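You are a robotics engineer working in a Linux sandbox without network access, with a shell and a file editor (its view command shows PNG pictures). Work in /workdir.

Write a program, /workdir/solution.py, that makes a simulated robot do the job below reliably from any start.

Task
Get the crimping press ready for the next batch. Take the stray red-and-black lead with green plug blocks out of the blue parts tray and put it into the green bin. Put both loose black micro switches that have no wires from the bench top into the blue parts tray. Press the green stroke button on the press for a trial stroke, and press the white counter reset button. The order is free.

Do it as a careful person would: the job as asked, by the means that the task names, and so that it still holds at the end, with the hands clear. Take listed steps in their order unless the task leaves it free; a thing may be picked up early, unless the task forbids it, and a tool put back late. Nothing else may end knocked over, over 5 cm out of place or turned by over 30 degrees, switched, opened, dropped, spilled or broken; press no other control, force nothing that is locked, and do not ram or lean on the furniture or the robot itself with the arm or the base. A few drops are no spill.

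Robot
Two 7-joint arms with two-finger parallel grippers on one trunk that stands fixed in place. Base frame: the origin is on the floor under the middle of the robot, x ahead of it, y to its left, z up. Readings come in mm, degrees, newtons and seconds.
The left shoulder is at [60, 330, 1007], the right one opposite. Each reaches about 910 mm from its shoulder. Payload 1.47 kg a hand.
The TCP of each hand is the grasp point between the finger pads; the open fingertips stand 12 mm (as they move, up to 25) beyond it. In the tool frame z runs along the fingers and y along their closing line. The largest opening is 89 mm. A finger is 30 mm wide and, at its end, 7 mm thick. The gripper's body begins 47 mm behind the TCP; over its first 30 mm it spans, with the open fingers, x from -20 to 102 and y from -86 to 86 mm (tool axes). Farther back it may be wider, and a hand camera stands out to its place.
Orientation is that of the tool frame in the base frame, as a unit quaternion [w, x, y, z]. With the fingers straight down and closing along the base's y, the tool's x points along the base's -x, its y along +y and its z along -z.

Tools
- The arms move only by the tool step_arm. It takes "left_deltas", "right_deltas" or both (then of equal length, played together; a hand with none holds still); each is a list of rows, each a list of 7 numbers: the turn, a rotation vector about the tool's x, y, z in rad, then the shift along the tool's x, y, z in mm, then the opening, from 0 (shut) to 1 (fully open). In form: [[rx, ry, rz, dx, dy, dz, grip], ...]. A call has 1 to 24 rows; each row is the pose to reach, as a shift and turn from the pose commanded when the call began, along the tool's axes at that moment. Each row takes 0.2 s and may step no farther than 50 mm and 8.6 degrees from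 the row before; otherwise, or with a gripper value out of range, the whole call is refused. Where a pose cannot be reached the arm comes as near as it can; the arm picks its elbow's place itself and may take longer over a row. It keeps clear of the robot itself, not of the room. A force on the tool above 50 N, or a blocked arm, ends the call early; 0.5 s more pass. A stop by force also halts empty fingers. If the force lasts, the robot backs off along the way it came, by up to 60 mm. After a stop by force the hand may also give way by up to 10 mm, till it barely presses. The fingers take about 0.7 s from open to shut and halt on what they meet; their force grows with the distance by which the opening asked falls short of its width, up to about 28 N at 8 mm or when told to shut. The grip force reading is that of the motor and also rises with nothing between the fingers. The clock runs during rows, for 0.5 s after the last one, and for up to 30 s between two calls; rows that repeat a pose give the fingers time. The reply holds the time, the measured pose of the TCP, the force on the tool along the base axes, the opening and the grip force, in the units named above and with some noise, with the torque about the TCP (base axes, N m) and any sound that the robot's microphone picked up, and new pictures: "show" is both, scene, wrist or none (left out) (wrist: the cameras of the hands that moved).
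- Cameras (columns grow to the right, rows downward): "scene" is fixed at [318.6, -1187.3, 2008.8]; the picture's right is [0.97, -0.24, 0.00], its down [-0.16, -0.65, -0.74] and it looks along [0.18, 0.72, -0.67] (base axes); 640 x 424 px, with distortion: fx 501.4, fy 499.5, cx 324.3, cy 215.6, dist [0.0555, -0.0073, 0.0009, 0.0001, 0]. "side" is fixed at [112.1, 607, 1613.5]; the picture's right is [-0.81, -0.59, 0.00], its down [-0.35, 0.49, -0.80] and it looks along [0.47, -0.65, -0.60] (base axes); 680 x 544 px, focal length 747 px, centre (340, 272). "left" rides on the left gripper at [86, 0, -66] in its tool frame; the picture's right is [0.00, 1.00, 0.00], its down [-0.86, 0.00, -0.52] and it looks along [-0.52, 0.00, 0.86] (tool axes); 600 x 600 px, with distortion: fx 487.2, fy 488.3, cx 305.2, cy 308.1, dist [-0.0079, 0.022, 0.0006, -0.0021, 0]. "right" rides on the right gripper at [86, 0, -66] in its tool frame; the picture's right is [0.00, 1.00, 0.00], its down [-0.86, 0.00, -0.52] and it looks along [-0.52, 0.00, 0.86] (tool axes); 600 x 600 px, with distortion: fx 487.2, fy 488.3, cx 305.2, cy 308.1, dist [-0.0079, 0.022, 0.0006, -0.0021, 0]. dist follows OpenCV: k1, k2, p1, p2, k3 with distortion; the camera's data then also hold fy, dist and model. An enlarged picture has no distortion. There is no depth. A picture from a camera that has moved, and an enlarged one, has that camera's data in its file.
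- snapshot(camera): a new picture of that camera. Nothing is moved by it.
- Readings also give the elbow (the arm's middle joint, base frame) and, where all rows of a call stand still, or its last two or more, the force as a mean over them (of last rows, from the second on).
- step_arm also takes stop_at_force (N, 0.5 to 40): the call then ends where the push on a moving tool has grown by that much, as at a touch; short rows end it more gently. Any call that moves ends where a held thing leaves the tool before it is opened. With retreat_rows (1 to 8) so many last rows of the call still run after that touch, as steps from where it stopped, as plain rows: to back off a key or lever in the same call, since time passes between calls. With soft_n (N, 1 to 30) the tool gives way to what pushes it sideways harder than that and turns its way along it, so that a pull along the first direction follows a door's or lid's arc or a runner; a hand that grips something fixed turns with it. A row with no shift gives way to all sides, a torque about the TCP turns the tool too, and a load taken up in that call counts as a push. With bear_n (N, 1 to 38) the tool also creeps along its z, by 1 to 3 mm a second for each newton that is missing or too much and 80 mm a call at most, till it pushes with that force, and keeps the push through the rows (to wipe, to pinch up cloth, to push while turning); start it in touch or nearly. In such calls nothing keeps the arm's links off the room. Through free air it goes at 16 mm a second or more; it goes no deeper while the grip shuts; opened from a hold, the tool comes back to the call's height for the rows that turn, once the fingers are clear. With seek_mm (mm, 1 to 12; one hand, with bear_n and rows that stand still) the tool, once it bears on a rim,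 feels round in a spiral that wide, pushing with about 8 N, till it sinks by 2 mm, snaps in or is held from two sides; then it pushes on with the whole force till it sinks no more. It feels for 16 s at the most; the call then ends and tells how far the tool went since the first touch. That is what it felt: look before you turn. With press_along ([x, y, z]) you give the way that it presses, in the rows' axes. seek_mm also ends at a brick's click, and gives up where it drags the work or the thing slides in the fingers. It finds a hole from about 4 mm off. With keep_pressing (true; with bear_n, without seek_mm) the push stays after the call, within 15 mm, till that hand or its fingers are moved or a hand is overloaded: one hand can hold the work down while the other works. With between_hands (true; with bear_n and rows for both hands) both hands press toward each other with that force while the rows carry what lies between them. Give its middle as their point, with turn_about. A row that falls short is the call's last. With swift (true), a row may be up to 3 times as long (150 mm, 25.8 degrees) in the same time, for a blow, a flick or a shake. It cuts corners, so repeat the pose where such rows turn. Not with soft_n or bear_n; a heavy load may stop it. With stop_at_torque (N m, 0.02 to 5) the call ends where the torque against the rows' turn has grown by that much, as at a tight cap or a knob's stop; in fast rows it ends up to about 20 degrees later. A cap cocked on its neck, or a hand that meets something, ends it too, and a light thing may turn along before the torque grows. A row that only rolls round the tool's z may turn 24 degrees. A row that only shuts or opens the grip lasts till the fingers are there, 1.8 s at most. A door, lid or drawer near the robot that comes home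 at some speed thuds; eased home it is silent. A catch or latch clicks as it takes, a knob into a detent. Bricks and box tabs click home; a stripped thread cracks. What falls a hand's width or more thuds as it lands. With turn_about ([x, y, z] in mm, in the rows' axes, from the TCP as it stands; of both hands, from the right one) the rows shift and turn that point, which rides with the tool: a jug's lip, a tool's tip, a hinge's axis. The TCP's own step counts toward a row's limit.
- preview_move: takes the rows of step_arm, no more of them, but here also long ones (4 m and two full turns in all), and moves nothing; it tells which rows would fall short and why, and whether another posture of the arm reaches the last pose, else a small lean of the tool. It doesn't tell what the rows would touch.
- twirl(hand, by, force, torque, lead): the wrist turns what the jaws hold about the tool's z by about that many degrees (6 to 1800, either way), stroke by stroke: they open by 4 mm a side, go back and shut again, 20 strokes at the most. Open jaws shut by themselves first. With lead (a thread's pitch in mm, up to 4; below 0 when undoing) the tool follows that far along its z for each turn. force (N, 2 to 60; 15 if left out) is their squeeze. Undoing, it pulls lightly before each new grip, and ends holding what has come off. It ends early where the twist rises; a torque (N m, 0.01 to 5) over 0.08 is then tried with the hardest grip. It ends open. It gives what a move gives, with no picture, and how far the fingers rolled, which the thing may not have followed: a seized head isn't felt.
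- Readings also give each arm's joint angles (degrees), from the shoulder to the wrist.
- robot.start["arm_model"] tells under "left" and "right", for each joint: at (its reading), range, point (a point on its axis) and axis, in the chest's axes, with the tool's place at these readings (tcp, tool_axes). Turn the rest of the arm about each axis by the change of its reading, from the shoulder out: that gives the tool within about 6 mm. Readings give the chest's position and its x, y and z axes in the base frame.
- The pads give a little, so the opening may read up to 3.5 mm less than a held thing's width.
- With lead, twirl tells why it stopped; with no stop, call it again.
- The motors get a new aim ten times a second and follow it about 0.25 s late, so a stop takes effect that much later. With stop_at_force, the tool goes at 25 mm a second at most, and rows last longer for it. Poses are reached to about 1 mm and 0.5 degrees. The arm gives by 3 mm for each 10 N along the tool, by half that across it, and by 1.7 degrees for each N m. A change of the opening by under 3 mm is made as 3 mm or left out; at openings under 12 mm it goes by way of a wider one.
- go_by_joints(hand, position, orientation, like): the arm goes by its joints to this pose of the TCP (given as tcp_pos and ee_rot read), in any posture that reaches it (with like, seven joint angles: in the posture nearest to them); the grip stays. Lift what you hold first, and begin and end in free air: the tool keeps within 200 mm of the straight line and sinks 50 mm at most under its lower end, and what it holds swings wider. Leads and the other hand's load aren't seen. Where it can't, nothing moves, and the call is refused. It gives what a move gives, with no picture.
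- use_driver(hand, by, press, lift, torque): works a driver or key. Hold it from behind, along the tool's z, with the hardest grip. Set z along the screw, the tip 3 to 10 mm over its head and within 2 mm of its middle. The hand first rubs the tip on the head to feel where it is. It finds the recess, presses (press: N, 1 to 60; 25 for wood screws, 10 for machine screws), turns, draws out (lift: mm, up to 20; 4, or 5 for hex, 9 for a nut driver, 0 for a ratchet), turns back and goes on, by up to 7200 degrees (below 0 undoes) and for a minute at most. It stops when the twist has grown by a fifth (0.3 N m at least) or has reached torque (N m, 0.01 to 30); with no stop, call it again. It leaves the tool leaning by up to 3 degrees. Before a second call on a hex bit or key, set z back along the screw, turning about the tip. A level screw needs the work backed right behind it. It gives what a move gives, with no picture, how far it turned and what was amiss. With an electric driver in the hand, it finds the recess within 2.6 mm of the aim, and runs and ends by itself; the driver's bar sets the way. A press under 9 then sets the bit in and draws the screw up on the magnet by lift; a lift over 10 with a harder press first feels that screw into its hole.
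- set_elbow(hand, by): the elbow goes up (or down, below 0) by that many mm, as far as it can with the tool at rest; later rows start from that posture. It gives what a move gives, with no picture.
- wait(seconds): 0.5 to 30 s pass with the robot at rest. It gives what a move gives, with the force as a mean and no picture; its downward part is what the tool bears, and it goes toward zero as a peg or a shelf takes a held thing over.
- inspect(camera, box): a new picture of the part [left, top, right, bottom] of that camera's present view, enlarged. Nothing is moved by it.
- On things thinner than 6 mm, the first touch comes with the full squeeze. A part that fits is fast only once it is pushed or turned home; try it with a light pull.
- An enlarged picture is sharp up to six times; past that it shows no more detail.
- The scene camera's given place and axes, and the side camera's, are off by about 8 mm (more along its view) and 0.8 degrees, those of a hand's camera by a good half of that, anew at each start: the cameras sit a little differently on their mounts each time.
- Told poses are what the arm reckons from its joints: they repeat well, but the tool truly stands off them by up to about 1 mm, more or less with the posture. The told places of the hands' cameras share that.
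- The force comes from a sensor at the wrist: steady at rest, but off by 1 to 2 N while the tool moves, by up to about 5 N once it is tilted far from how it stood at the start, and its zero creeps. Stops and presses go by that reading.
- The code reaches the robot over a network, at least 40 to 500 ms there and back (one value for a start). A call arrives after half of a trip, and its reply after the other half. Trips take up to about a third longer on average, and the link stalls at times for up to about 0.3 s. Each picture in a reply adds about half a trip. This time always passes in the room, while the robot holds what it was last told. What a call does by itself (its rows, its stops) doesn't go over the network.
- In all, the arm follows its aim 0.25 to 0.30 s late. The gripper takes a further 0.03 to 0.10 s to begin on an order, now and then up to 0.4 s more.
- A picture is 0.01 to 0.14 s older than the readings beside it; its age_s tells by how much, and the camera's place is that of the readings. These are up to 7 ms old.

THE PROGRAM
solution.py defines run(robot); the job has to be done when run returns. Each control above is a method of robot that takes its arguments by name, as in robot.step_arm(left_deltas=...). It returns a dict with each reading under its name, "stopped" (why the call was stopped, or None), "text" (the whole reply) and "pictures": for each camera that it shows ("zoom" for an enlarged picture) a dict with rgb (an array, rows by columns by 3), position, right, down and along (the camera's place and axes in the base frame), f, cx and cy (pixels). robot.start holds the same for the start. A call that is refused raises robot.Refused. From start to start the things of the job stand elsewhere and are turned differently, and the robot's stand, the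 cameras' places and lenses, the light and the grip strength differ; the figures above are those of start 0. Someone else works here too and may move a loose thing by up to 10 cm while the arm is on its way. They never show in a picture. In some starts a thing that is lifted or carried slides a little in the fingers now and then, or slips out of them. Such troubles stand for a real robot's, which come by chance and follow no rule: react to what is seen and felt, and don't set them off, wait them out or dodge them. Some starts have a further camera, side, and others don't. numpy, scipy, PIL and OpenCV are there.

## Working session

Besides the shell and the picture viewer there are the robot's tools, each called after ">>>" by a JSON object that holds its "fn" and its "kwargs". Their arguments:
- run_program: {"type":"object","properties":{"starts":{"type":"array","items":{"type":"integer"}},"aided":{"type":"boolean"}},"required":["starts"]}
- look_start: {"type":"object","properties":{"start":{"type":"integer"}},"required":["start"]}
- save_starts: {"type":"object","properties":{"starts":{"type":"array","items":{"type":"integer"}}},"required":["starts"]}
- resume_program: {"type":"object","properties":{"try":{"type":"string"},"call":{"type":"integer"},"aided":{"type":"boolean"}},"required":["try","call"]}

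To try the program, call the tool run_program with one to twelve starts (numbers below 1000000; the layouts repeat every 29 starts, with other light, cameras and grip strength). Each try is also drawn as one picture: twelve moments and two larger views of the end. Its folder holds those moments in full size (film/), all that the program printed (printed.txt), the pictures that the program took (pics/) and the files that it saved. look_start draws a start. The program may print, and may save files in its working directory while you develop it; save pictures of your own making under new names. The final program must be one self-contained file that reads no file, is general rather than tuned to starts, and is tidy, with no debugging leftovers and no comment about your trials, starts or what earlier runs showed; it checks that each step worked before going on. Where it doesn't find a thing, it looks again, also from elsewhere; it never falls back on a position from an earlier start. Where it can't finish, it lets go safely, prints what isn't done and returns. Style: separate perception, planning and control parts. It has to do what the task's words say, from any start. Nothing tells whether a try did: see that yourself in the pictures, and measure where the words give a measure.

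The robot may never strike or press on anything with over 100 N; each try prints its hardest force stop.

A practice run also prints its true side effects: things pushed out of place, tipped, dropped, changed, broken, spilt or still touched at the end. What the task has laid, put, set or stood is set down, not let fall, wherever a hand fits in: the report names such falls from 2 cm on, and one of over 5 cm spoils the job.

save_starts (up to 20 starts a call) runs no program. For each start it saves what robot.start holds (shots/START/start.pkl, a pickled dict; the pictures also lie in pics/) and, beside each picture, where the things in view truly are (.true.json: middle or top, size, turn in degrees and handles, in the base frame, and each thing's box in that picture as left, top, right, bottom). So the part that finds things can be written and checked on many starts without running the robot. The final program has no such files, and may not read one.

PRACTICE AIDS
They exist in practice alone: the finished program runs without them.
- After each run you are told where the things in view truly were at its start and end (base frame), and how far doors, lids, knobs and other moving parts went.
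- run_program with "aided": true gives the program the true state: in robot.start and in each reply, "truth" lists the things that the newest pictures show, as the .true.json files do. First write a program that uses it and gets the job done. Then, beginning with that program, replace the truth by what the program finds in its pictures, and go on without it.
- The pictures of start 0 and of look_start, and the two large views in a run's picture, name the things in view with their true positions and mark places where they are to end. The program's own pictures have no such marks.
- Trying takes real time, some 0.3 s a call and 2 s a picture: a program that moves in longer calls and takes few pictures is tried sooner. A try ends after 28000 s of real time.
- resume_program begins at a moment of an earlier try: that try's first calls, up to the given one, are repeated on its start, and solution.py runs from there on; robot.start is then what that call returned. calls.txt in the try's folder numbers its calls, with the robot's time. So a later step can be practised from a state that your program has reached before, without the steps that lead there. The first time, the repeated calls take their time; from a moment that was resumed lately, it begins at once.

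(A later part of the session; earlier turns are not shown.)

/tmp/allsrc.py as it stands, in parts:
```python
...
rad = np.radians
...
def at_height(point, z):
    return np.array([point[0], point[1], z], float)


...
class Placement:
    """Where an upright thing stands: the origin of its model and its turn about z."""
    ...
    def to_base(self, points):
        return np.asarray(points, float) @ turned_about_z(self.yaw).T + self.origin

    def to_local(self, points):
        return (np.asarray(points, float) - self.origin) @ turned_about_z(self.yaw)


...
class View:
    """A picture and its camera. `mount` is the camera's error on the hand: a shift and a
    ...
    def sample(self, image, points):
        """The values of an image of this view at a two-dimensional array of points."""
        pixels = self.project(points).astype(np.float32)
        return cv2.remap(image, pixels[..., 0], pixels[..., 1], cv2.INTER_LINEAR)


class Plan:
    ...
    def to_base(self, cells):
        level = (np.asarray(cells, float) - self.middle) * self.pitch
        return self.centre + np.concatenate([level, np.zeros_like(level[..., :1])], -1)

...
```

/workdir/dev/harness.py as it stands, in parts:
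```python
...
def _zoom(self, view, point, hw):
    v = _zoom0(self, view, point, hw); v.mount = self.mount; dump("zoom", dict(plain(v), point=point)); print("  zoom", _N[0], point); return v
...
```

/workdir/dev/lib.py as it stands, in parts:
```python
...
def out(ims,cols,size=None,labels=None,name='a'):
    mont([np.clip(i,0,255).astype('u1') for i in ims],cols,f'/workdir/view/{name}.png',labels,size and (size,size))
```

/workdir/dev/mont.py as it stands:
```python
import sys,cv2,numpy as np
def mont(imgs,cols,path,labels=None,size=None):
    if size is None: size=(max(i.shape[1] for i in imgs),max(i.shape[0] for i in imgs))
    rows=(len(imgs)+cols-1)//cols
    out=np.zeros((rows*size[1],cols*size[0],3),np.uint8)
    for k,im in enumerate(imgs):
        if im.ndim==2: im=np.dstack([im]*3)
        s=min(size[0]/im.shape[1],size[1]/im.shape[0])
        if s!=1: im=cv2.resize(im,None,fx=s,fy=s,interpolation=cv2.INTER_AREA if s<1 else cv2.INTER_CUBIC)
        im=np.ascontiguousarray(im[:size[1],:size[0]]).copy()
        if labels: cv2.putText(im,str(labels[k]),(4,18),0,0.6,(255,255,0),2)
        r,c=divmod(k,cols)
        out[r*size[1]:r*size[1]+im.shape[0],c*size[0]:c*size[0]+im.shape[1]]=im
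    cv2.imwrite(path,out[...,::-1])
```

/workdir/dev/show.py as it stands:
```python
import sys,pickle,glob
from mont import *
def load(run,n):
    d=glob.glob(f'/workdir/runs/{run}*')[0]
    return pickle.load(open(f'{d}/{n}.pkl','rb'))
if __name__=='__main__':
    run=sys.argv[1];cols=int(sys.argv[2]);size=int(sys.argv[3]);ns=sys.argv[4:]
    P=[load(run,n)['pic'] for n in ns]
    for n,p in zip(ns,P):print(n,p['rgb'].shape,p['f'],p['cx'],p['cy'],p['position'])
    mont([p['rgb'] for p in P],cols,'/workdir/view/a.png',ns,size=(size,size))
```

```bash
cd /workdir && cat src/40_press.py src/45_containers.py
```

```text
# ======================================================================================
# Perception: colours and the press's panel
# ======================================================================================

def purity(rgb, channel, blur=0.7):
    """By what share a colour channel exceeds both others."""
    smooth = cv2.GaussianBlur(rgb.astype(np.float32), (0, 0), blur)
    own = smooth[..., channel]
    return (own - np.delete(smooth, channel, axis=-1).max(-1)) / (own + 8)


def is_red(rgb):
    return purity(rgb, 0) > 0.36


def is_green(rgb):
    return purity(rgb, 1) > 0.31


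def is_blue(rgb):
    return purity(rgb, 2) > 0.25


def blobs(mask, least_area):
    """The connected parts of a mask as (centre, area, own mask), the largest first."""
    _, labels, stats, centres = cv2.connectedComponentsWithStats(mask.astype(np.uint8))
    areas = stats[:, cv2.CC_STAT_AREA]
    return [(centres[k], areas[k], labels == k) for k in np.argsort(-areas) if k and areas[k] >= least_area]


def hand_mask(view, pose, opening, margin=9):
    """Where the hand's own fingers hide the picture."""
    mask = np.zeros(view.rgb.shape[:2], np.uint8)
    for box in finger_boxes(opening):
        pixels = view.project(corners(box) @ pose.axes.T + pose.position)
        cv2.fillConvexPoly(mask, cv2.convexHull(np.round(pixels).astype(np.int32)), 1)
    return cv2.dilate(mask, np.ones((2 * margin + 1, 2 * margin + 1), np.uint8)) > 0


def controls_in(view):
    """Rough places of the green stroke button and the white reset button, or None.

    The stroke button is the round green thing that has the red power knob level with it,
    the right distance to its left. The reset button is the bright disc between the two."""
    grey = cv2.cvtColor(view.rgb, cv2.COLOR_RGB2GRAY).astype(np.float32)
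    reds = blobs(is_red(view.rgb), 100)
    for centre, area, mask in blobs(purity(view.rgb, 1) > 0.17, 120):
        radius = cv2.minEnclosingCircle(cv2.findNonZero(mask.astype(np.uint8)))[1]
        if area < 0.65 * np.pi * radius ** 2:
            continue
        ray = view.rays(centre)
        stroke = view.origin + ray * view.focal[0] * STROKE_DIAMETER / (2 * radius) / (ray @ view.axes[:, 2])
        for red_centre, red_area, _ in reds:
            red_ray = view.rays(red_centre)
            line = view.origin + red_ray * (stroke[0] - view.origin[0]) / red_ray[0] - stroke
            if abs(line[1] - KNOB_DISTANCE) > 28 or abs(line[2]) > 10 or not 0.7 < red_area / area < 3.0:
                continue
            scale = line[1] / KNOB_DISTANCE
            across, up = np.meshgrid(np.arange(-22, 22.1, 0.5), np.arange(-16, 16.1, 0.5))
            patch = stroke + line / 2 + scale * np.stack([0 * up, across, up], -1)
            radii = np.hypot(*np.mgrid[-10:10.1:0.5, -10:10.1:0.5])
            disc = (radii < RESET_DIAMETER / 2).astype(np.float32)
            match = cv2.matchTemplate(view.sample(grey, patch), disc, cv2.TM_CCOEFF_NORMED)
            _, best, _, (column, row) = cv2.minMaxLoc(match)
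            if best > 0.55:
                return stroke, patch[row + 20, column + 20]
    return None


@dataclass
class Panel:
    press: Placement
    stroke: np.ndarray
    reset: np.ndarray


def locate_panel(views):
    """The panel, from the views that show both buttons, or None."""
    seen = [(view, *found) for view in views if (found := controls_in(view)) is not None]
    if len(seen) < 2:
        return None
    cameras, strokes, resets = zip(*seen)
    (stroke, miss_stroke), (reset, miss_reset) = triangulate(cameras, strokes), triangulate(cameras, resets)
    if max(miss_stroke, miss_reset) > 5 or abs(np.linalg.norm(reset - stroke) - KNOB_DISTANCE / 2) > 6:
        return None
    return Panel(Placement(stroke, yaw_of(reset - stroke) - np.pi / 2), stroke, reset)


def counter_digits(view, panel):
    """The counter's glowing digits as an image of fixed size, or None where none are seen."""
    (y0, y1), (z0, z1) = COUNTER_WINDOW
    y, z = np.meshgrid(np.arange(y1 + 8, y0 - 8, -0.25), np.arange(z1 + 8, z0 - 8, -0.25))
    patch = view.sample(view.rgb, panel.press.to_base(np.stack([0 * y + 4, y, z], -1))).astype(np.float32)
    glow = np.maximum(patch[..., 0] - patch[..., 2], 0)
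    lit = glow > max(50.0, 0.5 * glow.max())
    if lit.sum() < 400:
        return None
    left, top, width, height = cv2.boundingRect(lit.astype(np.uint8))
    digits = cv2.resize(glow[top:top + height, left:left + width] / glow.max(), (96, 32))
    return cv2.GaussianBlur(digits, (0, 0), 1.0)


def likeness(image, part):
    """How well `part`, less its border, matches `image` somewhere."""
    return cv2.matchTemplate(image, part[2:-2, 3:-3], cv2.TM_CCOEFF_NORMED).max()


def counter_changed(before, after):
    return before is not None and after is not None and likeness(before[:, -26:], after[:, -26:]) < 0.75


def counter_is_zero(digits):
    """All four digits look alike, and are hollow."""
    if digits is None:
        return False
    hollow = digits[12:20, 9:13].mean() < 0.5 * digits[12:20, :22].max()
    return hollow and all(likeness(digits[:, k:k + 28], digits[:, :24]) > 0.8 for k in (22, 46, 68))


# ======================================================================================
# Perception: bench, tray and bin
# ======================================================================================

def bench_level(points, expected):
    """The bench's height: the lowest dense layer among triangulated details."""
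    heights = points[np.abs(points[:, 2] - expected) < 25, 2]
    if len(heights) < 25:
        return None
    layer = heights[np.abs(heights - np.median(heights)) < 9]
    return float(np.percentile(layer, 17))


def fit_container(view, model, mask, level):
    """The placement at which a container's outline fits a blob of its colour, as
    (placement, share of the outline that was seen and fits), or None.

    Blob and model are compared by how far they extend in each direction of the picture.
    Directions in which the picture's border or the fingers cut the blob are left out."""
    cut = cv2.dilate(np.pad(view.hidden[2:-2, 2:-2], 2, constant_values=True).astype(np.uint8), np.ones((5, 5)))
    hull = cv2.convexHull(cv2.findNonZero(mask.astype(np.uint8)))[:, 0]
    angles = np.linspace(0, 2 * np.pi, 72, endpoint=False)
    directions = np.array([np.cos(angles), np.sin(angles)])
    outermost = hull[np.argmax(hull @ directions, axis=0)]
    extent = np.max(hull @ directions, axis=0) + 0.5
    whole = cut[outermost[:, 1], outermost[:, 0]] == 0
    if whole.sum() < 18:
        return None
    outline = model.outline

    def misfit(guess):
        pixels = view.project(Placement(at_height(guess, level), guess[2] / 100).to_base(outline))
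        beyond = np.max(pixels @ directions, axis=0) - extent
        return np.where(whole, beyond, np.minimum(beyond, 0))

    middle = view.on_level(hull.mean(0), level + model.height / 2)
    fits = [optimize.least_squares(misfit, [middle[0], middle[1], 100 * yaw], loss="soft_l1", max_nfev=40)
            for yaw in rad([0, 45, 90, 135])]
    best = min(fits, key=lambda fit: fit.cost)
    best = optimize.least_squares(misfit, best.x, loss="cauchy", f_scale=1.5)
    fitting = whole & (np.abs(best.fun) < 4)
    if fitting.sum() < 0.75 * whole.sum() or best.fun.min() < -25:
        return None
    return Placement(at_height(best.x, level), best.x[2] / 100), fitting.mean()


def find_container(view, model, level):
    """The tray or the bin in one view, as (placement, share of its outline seen), or None."""
    if model is TRAY:
        mask = is_blue(view.rgb)
    else:
        mask = is_green(view.rgb) & ~is_plug(view.rgb)
    mask = cv2.morphologyEx((mask & ~view.hidden).astype(np.uint8), cv2.MORPH_OPEN, np.ones((3, 3), np.uint8))
    joined = cv2.morphologyEx(mask, cv2.MORPH_CLOSE, np.ones((7, 7), np.uint8))
    fits = [fit for _, _, blob in blobs(joined, 4000)[:3]
            if (fit := fit_container(view, model, blob, level)) is not None]
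    return max(fits, key=lambda fit: fit[1], default=None)


def is_plug(rgb):
    """The plug blocks are a yellower green than the bin."""
    smooth = cv2.GaussianBlur(rgb.astype(np.float32), (0, 0), 0.7)
    red, green, blue = np.moveaxis(smooth, -1, 0)
    return (green - red > 0.27 * green) & (red - blue > 0.15 * green) & (green > 60)
```

```bash
cd /workdir && cat src/70_planning.py src/80_control.py src/85_pressjob.py
```

```text
# ======================================================================================
# Planning
# ======================================================================================

@lru_cache(maxsize=None)
def hand_points(opening):
    """Points all over the hand's surface, in the tool frame."""
    points = []
    for box in finger_boxes(opening) + HAND_BODY:
        axes = [np.linspace(a, b, int(abs(b - a) / 10) + 2) for a, b in np.transpose(box)]
        grid = np.stack(np.meshgrid(*axes), -1).reshape(-1, 3)
        points.append(grid[np.any(np.isclose(grid, box[0]) | np.isclose(grid, box[1]), axis=1)])
    return np.vstack(points)


def distance_to(obstacles, points):
    """From each point to the nearest obstacle; obstacles are (placement, boxes) pairs."""
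    nearest = np.full(len(points), np.inf)
    for placement, boxes in obstacles:
        local = placement.to_local(points)
        for box in boxes:
            outside = np.abs(local - box.mean(0)) - np.abs(box[1] - box[0]) / 2
            signed = np.linalg.norm(np.maximum(outside, 0), axis=1) + np.minimum(outside.max(1), 0)
            nearest = np.minimum(nearest, signed)
    return nearest


@dataclass
class Reach:
    """What one arm can get to. Its wrist rolls to either side of `rest_roll`, which is
    counted from the line between the shoulder and the tool."""
    shoulder: np.ndarray
    rest_roll: float

    def bearing(self, position):
        return yaw_of(position - self.shoulder)

    def roll(self, pose):
        return wrap(pose.yaw - self.bearing(pose.position) - self.rest_roll)

    def wrist(self, pose):
        along = pose.axes[:, 2]
        behind = pose.position - WRIST_BEHIND_TOOL * along
        home = self.shoulder - behind
        return behind + WRIST_OFFSET * unit(home - (home @ along) * along)

    def stretches_to(self, pose):
        return np.linalg.norm(self.wrist(pose) - self.shoulder) < WRIST_REACH

    def allows(self, pose):
        return abs(self.roll(pose)) < ROLL_LIMIT and self.stretches_to(pose)

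    def between(self, start, goal, stride, turn=rad(7.0)):
        """Evenly spaced poses up to `goal`, which roll the way that the wrist can."""
        swing = self.roll(goal) - self.roll(start) + self.bearing(goal.position) - self.bearing(start.position)
        shift, tilt = goal.position - start.position, goal.lean - start.lean
        count = max(1, int(np.ceil(max(np.linalg.norm(shift) / stride, (abs(swing) + np.linalg.norm(tilt)) / turn))))
        return [Pose(start.position + share * shift, start.yaw + share * swing, start.lean + share * tilt)
                for share in np.arange(1, count + 1) / count]


class Planner:
    """Finds poses and routes for one arm among obstacles."""

    def __init__(self, reach, obstacles):
        self.reach, self.obstacles = reach, obstacles

    def clearance(self, pose, opening, load=np.zeros((0, 3))):
        """Of the hand, the wrist and a load given as points in the tool frame."""
        points = np.vstack([hand_points(int(np.ceil(opening))), load]) @ pose.axes.T + pose.position
        wrist = self.reach.wrist(pose)
        forearm = [wrist, wrist + 100 * unit(self.reach.shoulder + 200 * UP - wrist)]
        return min(distance_to(self.obstacles, points).min(), distance_to(self.obstacles, np.array(forearm)).min() - 65)

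    def is_free(self, poses, opening, margin, load=np.zeros((0, 3))):
        path = [pose for start, goal in zip(poses, poses[1:]) for pose in self.reach.between(start, goal, 25, rad(15))]
        return (all(self.reach.stretches_to(pose) for pose in path)
                and all(self.clearance(pose, opening, load) >= margin for pose in path))

    def within_reach(self, pose):
        """The pose drawn toward the shoulder, as little as the arm needs."""
        inward = -heading(self.reach.bearing(pose.position))
        while not self.reach.stretches_to(pose) and np.linalg.norm((pose.position - self.reach.shoulder)[:2]) > 300:
            pose = pose.shifted(10 * inward)
        return pose

    def route(self, start, goal, opening, load=np.zeros((0, 3))):
        """Poses that lead from `start` to `goal`: straight, else raised, else drawn in as well."""
        margin = min(25.0, self.clearance(start, opening, load) - 2, self.clearance(goal, opening, load) - 2)
        if self.is_free([start, goal], opening, margin, load):
            return [goal]
        top = max(start.position[2], goal.position[2])
        for draw_in, rise in product((0, 40, 100, 180), (0, 40, 80, 140)):
            via = [self.within_reach(replace(pose, position=at_height(pose.position, top + rise)
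                                             - draw_in * heading(self.reach.bearing(pose.position))))
                   for pose in (start, goal)]
            if self.is_free([start, *via, goal], opening, margin, load):
                return [*via, goal]
        return None

    def viewpoint(self, target, yaw, tilt, distance, opening=FULL_OPENING):
        """A free pose whose camera looks at `target` from about the given side, tilt and distance."""
        changes = product(rad([0, 15, -15, 30, -30, 50, -50]), rad([0, -7, 7, -14]), (1.0, 0.88, 1.12, 0.76))
        for turn, nod, scale in sorted(changes, key=lambda c: abs(c[0]) + 2 * abs(c[1]) + 2 * abs(c[2] - 1)):
            pose = viewing(target, yaw + turn, tilt + nod, distance * scale)
            if self.reach.allows(pose) and self.clearance(pose, opening) > 35:
                return pose
        return None


def viewing(target, yaw, tilt, distance):
    """The pose whose camera looks at `target` from the side `yaw`, `tilt` off the vertical."""
    camera = target + distance * (np.sin(tilt) * heading(yaw) + np.cos(tilt) * UP)
    pose = Pose(camera, yaw, (CAMERA_SQUINT - tilt) * heading(yaw))
    return pose.shifted(-pose.axes @ CAMERA_ON_TOOL)


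# ======================================================================================
# Control
# ======================================================================================

class Arm:
    """One arm: straight and guarded moves, its gripper and its camera."""

    def __init__(self, robot, side, rest_roll):
        self.robot, self.side = robot, side
        start = robot.start
        shoulder = np.array(start["arm_model"][side]["point"][0]) @ np.array(start["chest axes"])
        self.reach = Reach(shoulder + start["chest position"], rest_roll)
        self.mount = np.zeros(6)
        self.opening = FULL_OPENING
        self._read(start)

    def _read(self, reply):
        axes = Rotation.from_quat(np.roll(reply[f"{self.side}_ee_rot"], -1)).as_matrix()
        self.pose = Pose.from_axes(reply[f"{self.side}_tcp_pos"], axes)
        self.width = reply[f"{self.side}_gripper_width"]
        self.force = np.array(reply[f"{self.side}_contact_force"])
        self.stopped = reply["stopped"]
        self.heard = str(reply.get("heard", ""))

    def _play(self, poses, **options):
        axes, grip = self.pose.axes, self.opening / FULL_OPENING
        rows = [[*Rotation.from_matrix(axes.T @ pose.axes).as_rotvec(),
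                 *((pose.position - self.pose.position) @ axes), grip] for pose in poses]
        self._read(self.robot.step_arm(**{f"{self.side}_deltas": np.array(rows).tolist()}, **options))

    def miss(self, pose):
        turn = Rotation.from_matrix(self.pose.axes.T @ pose.axes).magnitude()
        return max(np.linalg.norm(pose.position - self.pose.position), 100 * turn)

    def move(self, goal, stride=45.0, tolerance=6.0):
        """Go straight to a pose. False if the move was stopped or fell short."""
        for _ in range(3):
            while len(poses := self.reach.between(self.pose, goal, stride)) > 22:
                self._play(poses[:22])
                if self.stopped or self.miss(poses[21]) > 25:
                    return False
            self._play(poses)
            if self.stopped or self.miss(goal) <= tolerance:
                break
        return not self.stopped and self.miss(goal) < 6.0

    def feel(self, goal, force, stride=2.0):
        """Go slowly toward a pose. True if something was met on the way, or a load was lost."""
        poses = self.reach.between(self.pose, goal, stride)
        for first in range(0, len(poses), 24):
            self._play(poses[first:first + 24], stop_at_force=force)
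            if self.stopped:
                return True
        return False

    def nudge(self, shift):
        """Shift the aim by a little, whatever holds the tool back, and let the force settle."""
        self._play([self.pose.shifted(shift)] * 3)

    def set_opening(self, opening):
        self.opening = float(np.clip(opening, 0.0, FULL_OPENING))
        self._play([self.pose] * 3)

    def look(self):
        picture = self.robot.snapshot(camera=self.side)["pictures"][self.side]
        view = View(picture, self.mount)
        view.hidden = hand_mask(view, self.pose, self.width)
        return view

    def zoom(self, view, point, half_width):
        """An enlarged picture around a point. `view` must have been taken from the present pose."""
        half = view.focal[0] * half_width / ((point - view.origin) @ view.axes[:, 2])
        half = int(np.clip(half, 50, view.size.min() / 2))
        centre = np.clip(np.round(view.project(point)), half, view.size - half).astype(int)
        box = [*(centre - half).tolist(), *(centre + half).tolist()]
        close = View(self.robot.inspect(camera=self.side, box=box)["pictures"]["zoom"], self.mount)
        close.hidden = hand_mask(close, self.pose, self.width, margin=20)
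        return close


class Unfinished(Exception):
    """A step could not be done."""


class PressJob:
    """Finds the panel with the left hand and presses its two buttons."""

    STANDOFF = 45.0

    def __init__(self, robot):
        self.arm = Arm(robot, "left", rest_roll=np.pi)
        self.panel = None

    @staticmethod
    def _facing(position, pitch, turn=0.0, roll=0.0):
        """Fingers ahead, `pitch` below level, with the camera under them."""
        return Pose(np.asarray(position, float), np.pi + turn + roll, (np.pi / 2 - pitch) * heading(turn))

    def _go(self, pose, **options):
        if not self.arm.move(pose, **options):
            raise Unfinished("the left arm could not get to its pose")

    def _search(self):
        """Look ahead from one place after another; yields rough places of the stroke button."""
        shoulder = self.arm.reach.shoulder
        for y, z in ((-60, 175), (-170, 175), (70, 175), (-60, 100), (-60, 250)):
            self.arm.move(self._facing(shoulder + [280, y, z], rad(31)))
            found = controls_in(self.arm.look())
            if found is not None:
                yield found[0]

    def find_panel(self):
        for rough in self._search():
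            pictures = [self.arm.look().picture]
            x = self.arm.pose.position[0]
            for y, z, turn, roll in ((-45, 50, 12, -20), (95, 50, -15, -25), (25, 110, 0, 10)):
                self.arm.move(self._facing([x + 25, rough[1] + y, rough[2] + z], rad(31 + (z - 50) / 4), rad(turn), rad(roll)))
                pictures.append(self.arm.look().picture)
            self.arm.mount, _ = calibrate(pictures, heading(0.0))
            self.panel = locate_panel([View(picture, self.arm.mount) for picture in pictures])
            if self.panel is not None:
                return
        raise Unfinished("the press's panel was not found")

    def _before(self, button, distance):
        """The pose with the shut fingertips at a distance in front of a button's face."""
        pose = self._facing(button, 0.0, self.panel.press.yaw)
        return pose.backed(BUTTON_HEIGHT + tip_length(0.0) + distance)

    def _read_counter(self):
        self._go(self._before(self.panel.stroke - 10 * UP, 80.0))
        return counter_digits(self.arm.look(), self.panel)

    def _push(self, button):
        """Touch a button and push it in by small steps. True if it clicked."""
        arm = self.arm
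        self._go(self._before(button, self.STANDOFF))
        self._go(self._before(button, 12.0), stride=15.0, tolerance=1.5)
        inward, unloaded = arm.pose.axes[:, 2], arm.force
        arm.feel(self._before(button, -10.0), force=1.5, stride=1.0)
        clicked = "click" in arm.heard
        for _ in range(20):
            if clicked or (unloaded - arm.force) @ inward > 42:
                break
            arm.nudge(inward)
            clicked = "click" in arm.heard
        if clicked:
            arm.nudge(inward)
        self._go(self._before(button, self.STANDOFF), stride=15.0)
        return clicked

    def trial_stroke(self):
        self.arm.set_opening(0.0)
        before = self._read_counter()
        for _ in range(3):
            clicked = self._push(self.panel.stroke)
            if counter_changed(before, self._read_counter()) or clicked:
                return
        raise Unfinished("the trial stroke did not happen")

    def reset_counter(self):
        for _ in range(3):
            clicked = self._push(self.panel.reset)
            if counter_is_zero(self._read_counter()) or clicked:
                return
        raise Unfinished("the counter was not reset")

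    def park(self):
        shoulder, position = self.arm.reach.shoulder, self.arm.pose.position
        self.arm.move(self._facing([shoulder[0] + 290, position[1], shoulder[2] + 175], rad(35)))
        self.arm.move(self._facing(shoulder + [230, 110, 200], rad(55)))
```

```bash
cd /workdir && cat dev/harness.py dev/lib.py dev/truth.py dev/x3.py; ls runs; ls runs/005_start7; nproc; free -g
```

```text
# ---- development harness (not part of the solution) ----
import pickle as _pk
np.set_printoptions(precision=1, suppress=True, linewidth=170)
_N = [0]
def dump(tag, obj):
    _N[0] += 1
    _pk.dump(obj, open(f"d{_N[0]:03d}_{tag}.pkl", "wb"))
def plain(v):
    return dict(picture=v.picture, hidden=np.packbits(v.hidden), mount=getattr(v, "mount", None))
_play0, _look0, _zoom0, _read0 = Arm._play, Arm.look, Arm.zoom, Arm._read
def _read(self, reply):
    _read0(self, reply); self.reply = reply
def _play(self, poses, **o):
    _play0(self, poses, **o)
    print(f"  {self.side[0]} t{self.reply['time']:.0f} n{len(poses)}", self.pose.position, f"yaw{np.degrees(self.pose.yaw):.0f} lean{np.degrees(np.linalg.norm(self.pose.lean)):.0f} miss{self.miss(poses[-1]):.1f}",
          np.round(self.reply[self.side + '_joint angles']).astype(int), "F", self.force, f"w{self.width}", (self.stopped or "")[:90], self.heard)
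def _look(self):
    v = _look0(self); v.mount = self.mount; dump("look_" + self.side, plain(v)); print("  look", _N[0]); return v
def _zoom(self, view, point, hw):
    v = _zoom0(self, view, point, hw); v.mount = self.mount; dump("zoom", dict(plain(v), point=point)); print("  zoom", _N[0], point); return v
Arm._play, Arm.look, Arm.zoom, Arm._read = _play, _look, _zoom, _read
import glob,sys,pickle,time
src=''.join(open(f).read() for f in sorted(glob.glob('/workdir/src/*.py')))
open('/tmp/allsrc.py','w').write(src)
sys.path.insert(0,'/tmp')
from allsrc import *
from mont import mont
from show import load
np.set_printoptions(precision=2,suppress=True,linewidth=160)
def out(ims,cols,size=None,labels=None,name='a'):
    mont([np.clip(i,0,255).astype('u1') for i in ims],cols,f'/workdir/view/{name}.png',labels,size and (size,size))
import json,glob,pickle,os
def truth(s):
    d={}
    for f in sorted(glob.glob(f'/workdir/shots/{s}/pics/*.true.json')):
        for t in json.load(open(f))['things']:
            key=(t['name'],tuple(t['centre']))
            d[key]=t
    return list(d.values())
def start(s):
    return pickle.load(open(f'/workdir/shots/{s}/start.pkl','rb'))
if __name__=='__main__':
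    for s in sorted(int(x) for x in os.listdir('/workdir/shots')):
        st=start(s)
        print('---',s,list(st['pictures']),st['left_tcp_pos'],st['right_tcp_pos'],st['chest position'])
        for t in sorted(truth(s),key=lambda t:t['name']):
            if t['name'] in('terminal reel','press ram'):continue
            print('   ',t['name'],t['centre'],t.get('size',''),t.get('yaw',''),t.get('tilt',''),t.get('axis',''),t.get('now',''))
def truth(rep,name):
    t=rep['truth']; t=t['things'] if isinstance(t,dict) else t
    return [x for x in t if x['name']==name]
def run(robot):
    dump('truth',robot.start['truth'])
    job=PressJob(robot);job.find_panel();print('PANEL',job.panel,np.degrees(job.panel.press.yaw),job.arm.mount*[1,1,1,57,57,57])
    job.trial_stroke();job.reset_counter();job.park()
    press=job.panel.press
    arm=Arm(robot,'right',0.0);pl=Planner(arm.reach,[(press,PRESS_BOXES)])
    def go(p):
        if p is None: print('NO VIEWPOINT');return False
        r=pl.route(arm.pose,p,89)
        if r is None: print('NO ROUTE');return False
        return all(arm.move(q) for q in r)
    V=[]
    for (x,y,yaw,tilt) in [(-110,-320,130,22),(-70,-480,90,25),(-70,-360,-5,22),(-50,-320,-95,25),(-80,-700,-100,24),(-80,-670,-10,22),(-80,-700,120,24)]:
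        if go(pl.viewpoint(press.to_base([x,y,-PRESS_HEIGHT]),rad(yaw),rad(tilt),490)): V.append(arm.look())
    arm.mount,pts=calibrate([v.picture for v in V],-UP)
    level=bench_level(pts,press.origin[2]-PRESS_HEIGHT);print('MOUNT',arm.mount*[1,1,1,57,57,57],len(pts),'LEVEL',level)
    dump('cal',dict(mount=arm.mount,level=level,pts=pts,press=(press.origin,press.yaw)))
    f=np.array(truth(robot.start,'ferrite of the front lead')[0]['centre'])
    sw=[np.array(t['centre']) for t in truth(robot.start,'spare micro switch')]
    c=press.to_base([-125,-290,-PRESS_HEIGHT])
    for yaw in (150,60,-90):
        if go(pl.viewpoint(c,rad(yaw),rad(22),330)):
            v=arm.look()
            for dy in (-55,55): arm.zoom(v,c+[0,dy,0],80)
            for s in sw:
                if v.shows(s,30): arm.zoom(v,s,30)
    for yaw in (-160,180+20,110):
        if yaw<0: continue
        if go(pl.viewpoint(f,rad(yaw-20),rad(25),300)):
            v=arm.look();arm.zoom(v,f,110)
003_start8
004_start0
005_start5
005_start6
005_start7
calls.txt
d001_truth.pkl
d002_look_left.pkl
d003_look_left.pkl
d004_look_left.pkl
d005_look_left.pkl
d006_look_left.pkl
d007_look_left.pkl
d008_look_left.pkl
d009_look_left.pkl
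d010_look_right.pkl
d011_look_right.pkl
d012_look_right.pkl
d013_look_right.pkl
d014_look_right.pkl
d015_look_right.pkl
d016_look_right.pkl
d017_cal.pkl
d018_look_right.pkl
d019_zoom.pkl
d020_zoom.pkl
d021_zoom.pkl
d022_look_right.pkl
d023_zoom.pkl
d024_zoom.pkl
d025_zoom.pkl
d026_zoom.pkl
d027_look_right.pkl
d028_zoom.pkl
d029_zoom.pkl
d030_zoom.pkl
d031_look_right.pkl
d032_zoom.pkl
d033_look_right.pkl
d034_zoom.pkl
film
film.png
pics
printed.txt
solution.py
2
               total        used        free      shared  buff/cache   available
Mem:               3           0           3           0           0           3
Swap:              0           0           0
```

```bash
cd /workdir && cat >> dev/lib.py <<'EOF'
import os
def V(run,n,mount=None):
    f=glob.glob(f'/workdir/runs/{run}*/d{n:03d}_*.pkl')[0]
    d=pickle.load(open(f,'rb'))
    if 'picture' not in d: return d
    v=View(d['picture'],d['mount'] if mount is None else mount)
    v.hidden=np.unpackbits(d['hidden'])[:v.hidden.size].reshape(v.hidden.shape)>0
    v.point=d.get('point')
    return v
EOF
cd dev && python3 -c "
from lib import *
out([V('005_start7',n).rgb for n in list(range(10,17))+[18,22,27,31,33]],4,400)
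print(V('005_start7',1))
"
```

```text
[{'name': 'ferrite of the front lead', 'centre': [717.0, -121.0, 822.0], 'size': [29.0, 16.0, 14.0], 'yaw': -68.0, 'tilt': 1, 'foot_top_z': [815.0, 829.0]}, {'name': 'parts bin', 'centre': [515.0, -506.0, 812.0], 'size': [150.0, 235.0, 125.0], 'yaw': 78.0, 'tilt': 0, 'foot_top_z': [750.0, 875.0], 'handles': [[627.0, -529.0, 815.0]]}, {'name': 'spare micro switch', 'centre': [501.0, -146.0, 755.0], 'size': [27.0, 20.0, 7.0], 'yaw': -152.0, 'tilt': 7, 'foot_top_z': [749.0, 760.0]}, {'name': 'parts tray', 'centre': [753.0, -89.0, 790.0], 'size': [365.0, 262.0, 80.0], 'yaw': -79.0, 'tilt': 0, 'foot_top_z': [750.0, 830.0]}, {'name': 'spare micro switch', 'centre': [430.0, -361.0, 753.0], 'size': [27.0, 20.0, 7.0], 'yaw': -45.0, 'tilt': 0, 'foot_top_z': [750.0, 757.0]}, {'name': 'stroke button', 'centre': [610.0, 148.0, 1128.0], 'handles': [[605.0, 148.0, 1128.0]], 'moves': 'slides', 'axis': [1.0, 0.0, 0.0], 'now': -0.0, 'shut_open': [0.0, 4.0]}, {'name': 'counter reset button', 'centre': [610.0, 198.0, 1128.0], 'handles': [[605.0, 198.0, 1128.0]], 'moves': 'slides', 'axis': [1.0, 0.0, 0.0], 'now': -0.0, 'shut_open': [0.0, 4.0]}, {'name': 'press power switch', 'centre': [606.0, 249.0, 1128.0], 'handles': [[599.0, 249.0, 1128.0]], 'moves': 'turns', 'axis': [1.0, 0.0, 0.0], 'pivot': [614.0, 249.0, 1128.0], 'now': 90.0, 'shut_open': [0.0, 90.0]}, {'name': 'terminal reel', 'centre': [569.0, 250.0, 1500.0], 'moves': 'turns', 'axis': [-1.0, 0.0, 0.0], 'pivot': [570.0, 250.0, 1500.0], 'now': 0.0, 'shut_open': [-190.0, 360.0]}, {'name': 'press ram', 'centre': [619.0, 187.0, 944.0], 'moves': 'slides', 'axis': [0.0, 0.0, -1.0], 'now': 0.0, 'shut_open': [0.0, 30.0]}]
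```

View /workdir/view/a.png

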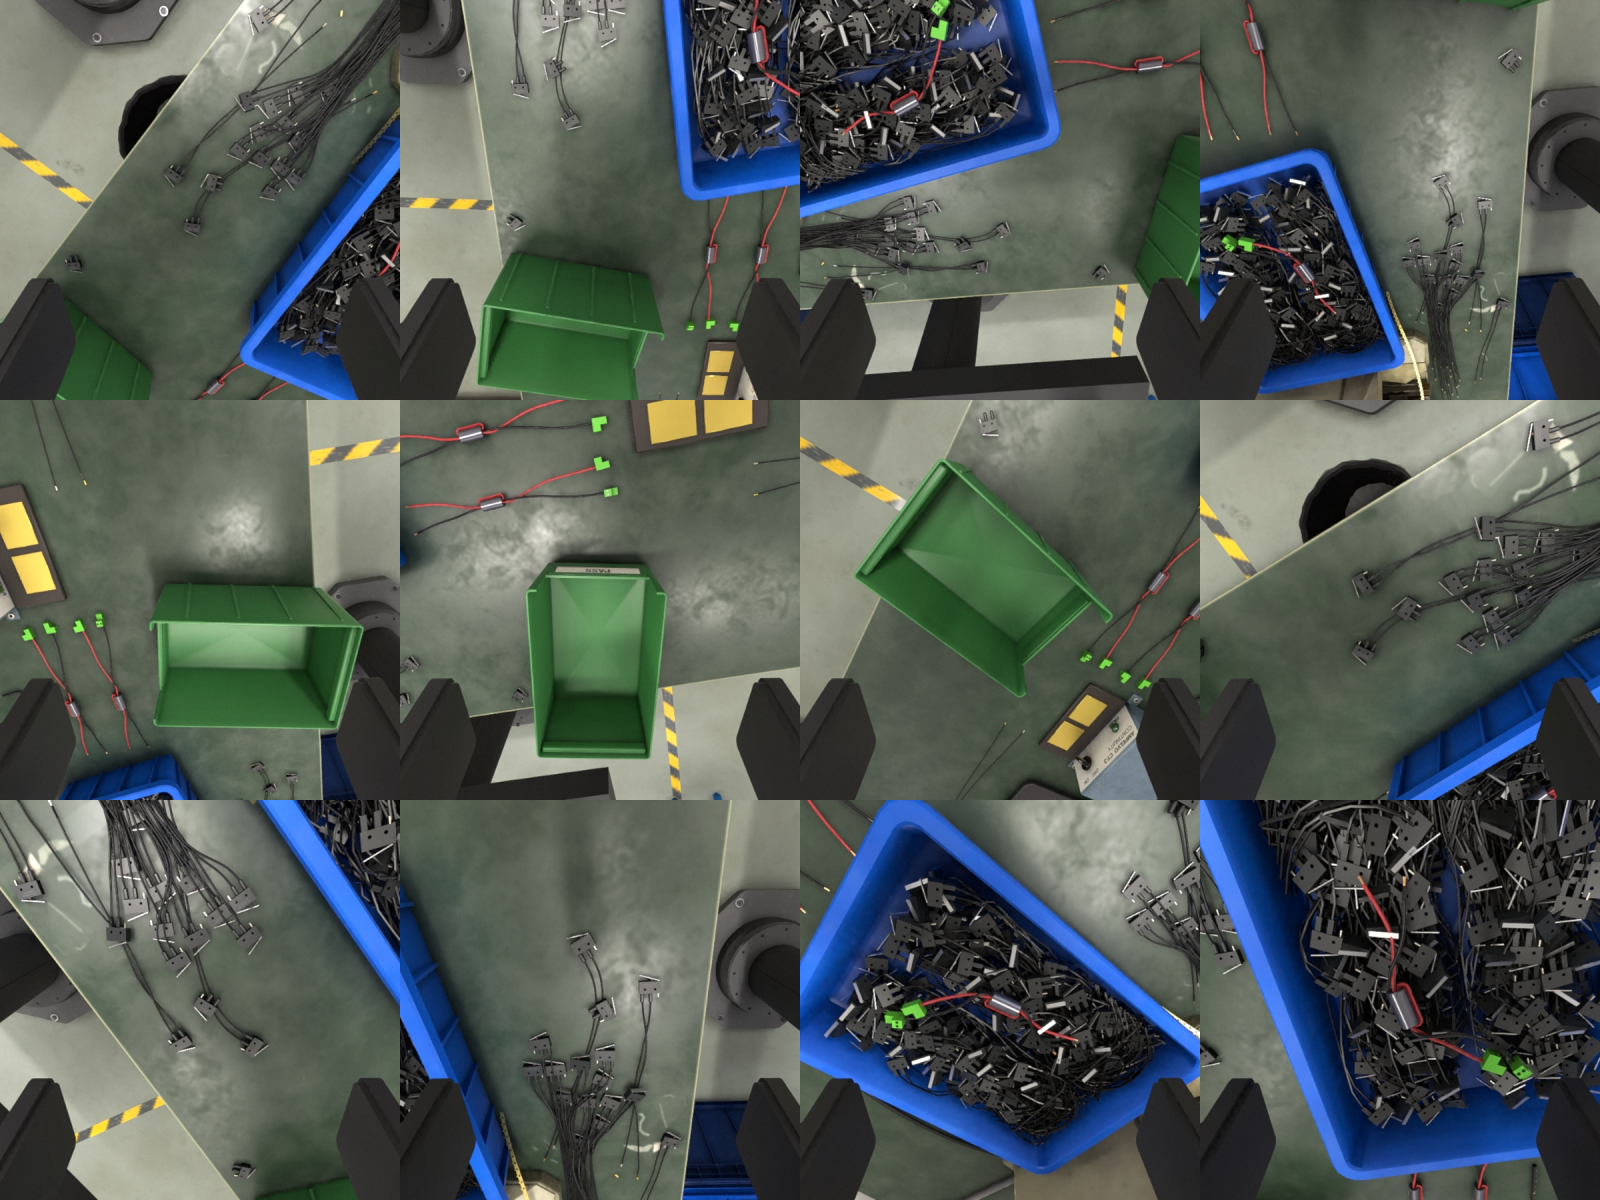

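```bash
cd /workdir/dev && python3 -c "
from lib import *
ims=[V('005_start7',n).rgb for n in [19,20,21,23,24,25,26,28,29,30,32,34]]
print([i.shape for i in ims])
out(ims,4,400)
"
```

```text
[(600, 600, 3), (600, 600, 3), (600, 600, 3), (600, 600, 3), (600, 600, 3), (600, 600, 3), (600, 600, 3), (600, 600, 3), (600, 600, 3), (600, 600, 3), (600, 600, 3), (600, 600, 3)]
```

View /workdir/view/a.png

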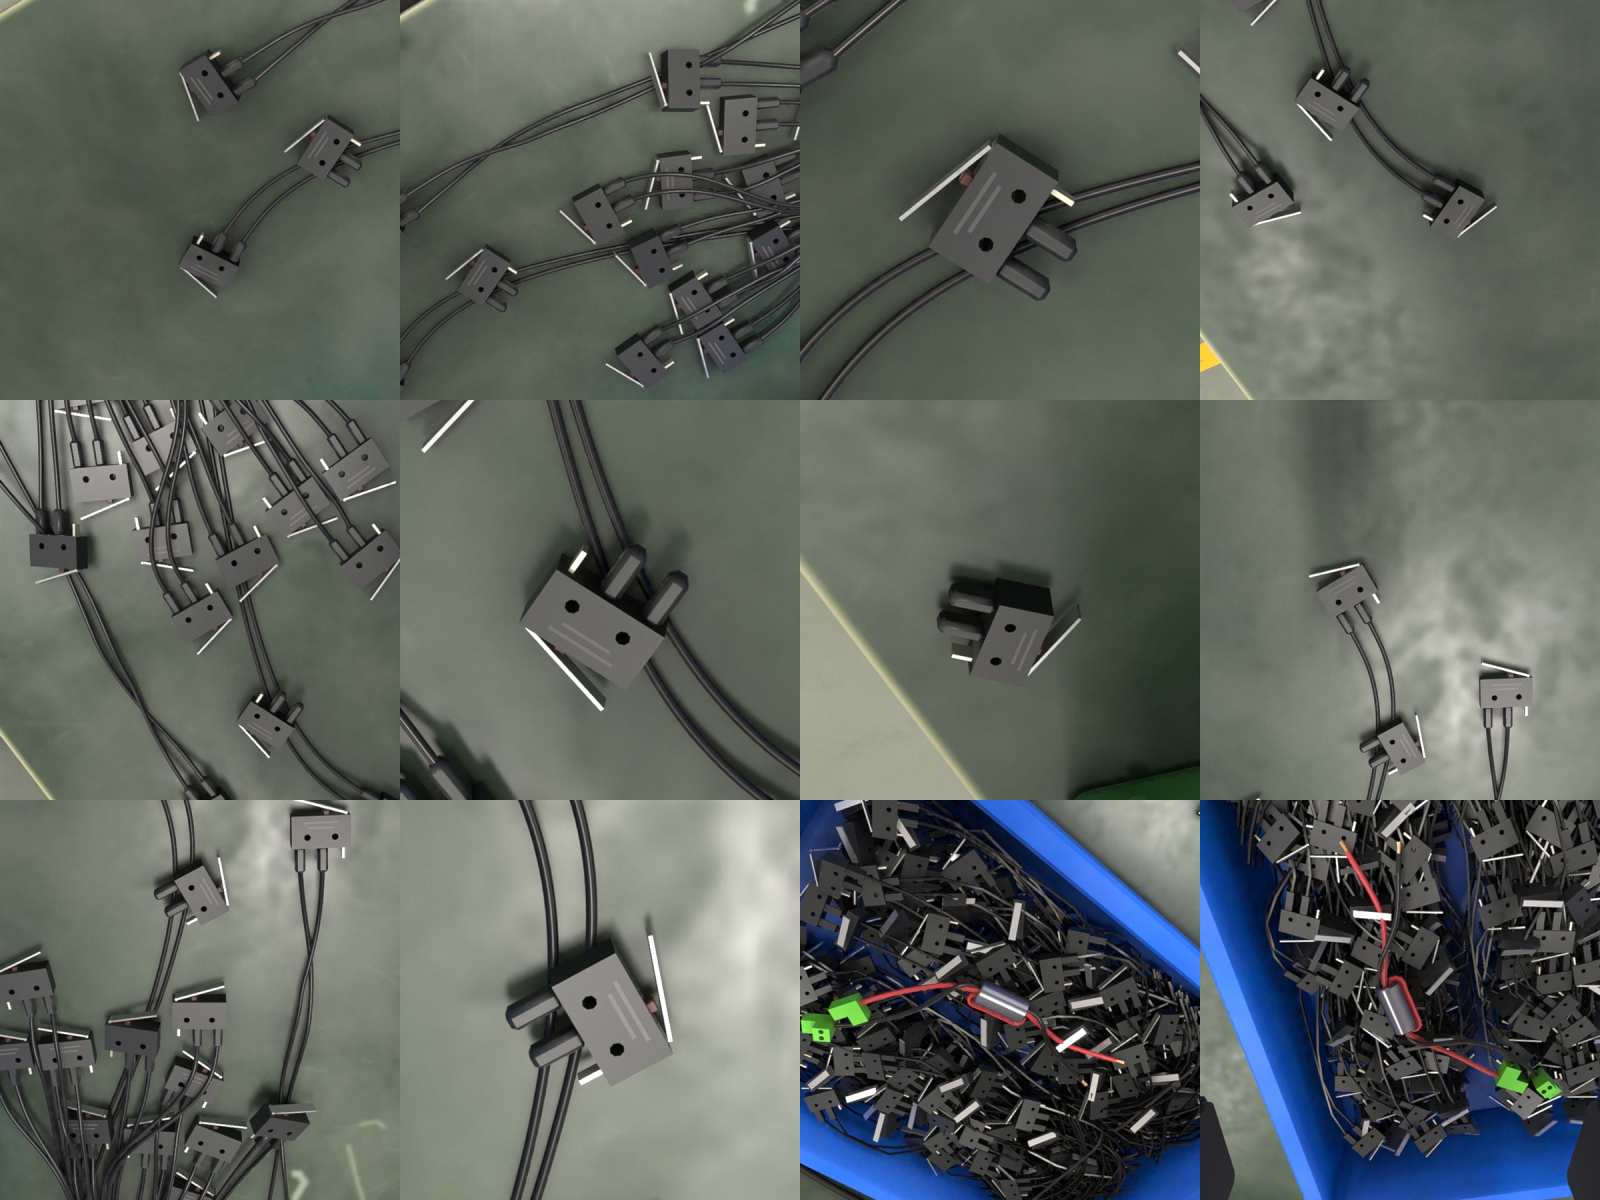

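```bash
cd /workdir/dev && cat > t_meas.py <<'EOF'
from lib import *
ims=[]
for run in ['005_start6','005_start5']:
    T=V(run,1)
    sw=[t for t in T if t['name']=='spare micro switch']
    print(run,sw)
    for f in sorted(glob.glob(f'/workdir/runs/{run}/d*_zoom.pkl')):
        n=int(os.path.basename(f)[1:4]); v=V(run,n)
        for t in sw:
            if np.linalg.norm(v.point-t['centre'])<1:
                pl=Placement(at_height(t['centre'],756.5),rad(t['yaw']))
                g=np.arange(-20,20,0.1); x,y=np.meshgrid(g,-g)
                im=v.sample(v.rgb,pl.to_base(np.stack([x,y,0*x],-1))).copy()
                im=(255*(im/255)**0.7).astype('u1')
                for k in range(0,400,50):
                    im[k,::4]=(255,255,0); im[::4,k]=(255,255,0)
                ims.append(im); print(n,pl.to_local(v.origin))
out(ims,4,400)
EOF
python3 t_meas.py
```

```text
005_start6 [{'name': 'spare micro switch', 'centre': [388.0, -218.0, 753.0], 'size': [27.0, 20.0, 7.0], 'yaw': 46.0, 'tilt': 0, 'foot_top_z': [750.0, 757.0]}, {'name': 'spare micro switch', 'centre': [370.0, -266.0, 753.0], 'size': [27.0, 20.0, 7.0], 'yaw': 48.0, 'tilt': 0, 'foot_top_z': [750.0, 757.0]}]
21 [ 68.42 116.19 299.1 ]
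22 [120.14 132.48 299.1 ]
26 [211.21  27.24 297.78]
27 [259.75  38.6  297.78]
31 [  6.95 -80.   299.35]
32 [ 51.87 -61.45 299.35]
005_start5 [{'name': 'spare micro switch', 'centre': [450.0, 175.0, 753.0], 'size': [27.0, 20.0, 7.0], 'yaw': 90.0, 'tilt': 0, 'foot_top_z': [750.0, 757.0]}, {'name': 'spare micro switch', 'centre': [537.0, -194.0, 753.0], 'size': [27.0, 20.0, 7.0], 'yaw': 135.0, 'tilt': 0, 'foot_top_z': [750.0, 757.0]}]
23 [ -8.27  63.77 303.07]
27 [  41.68 -112.7   298.75]
31 [-202.25  -49.57  300.58]
```

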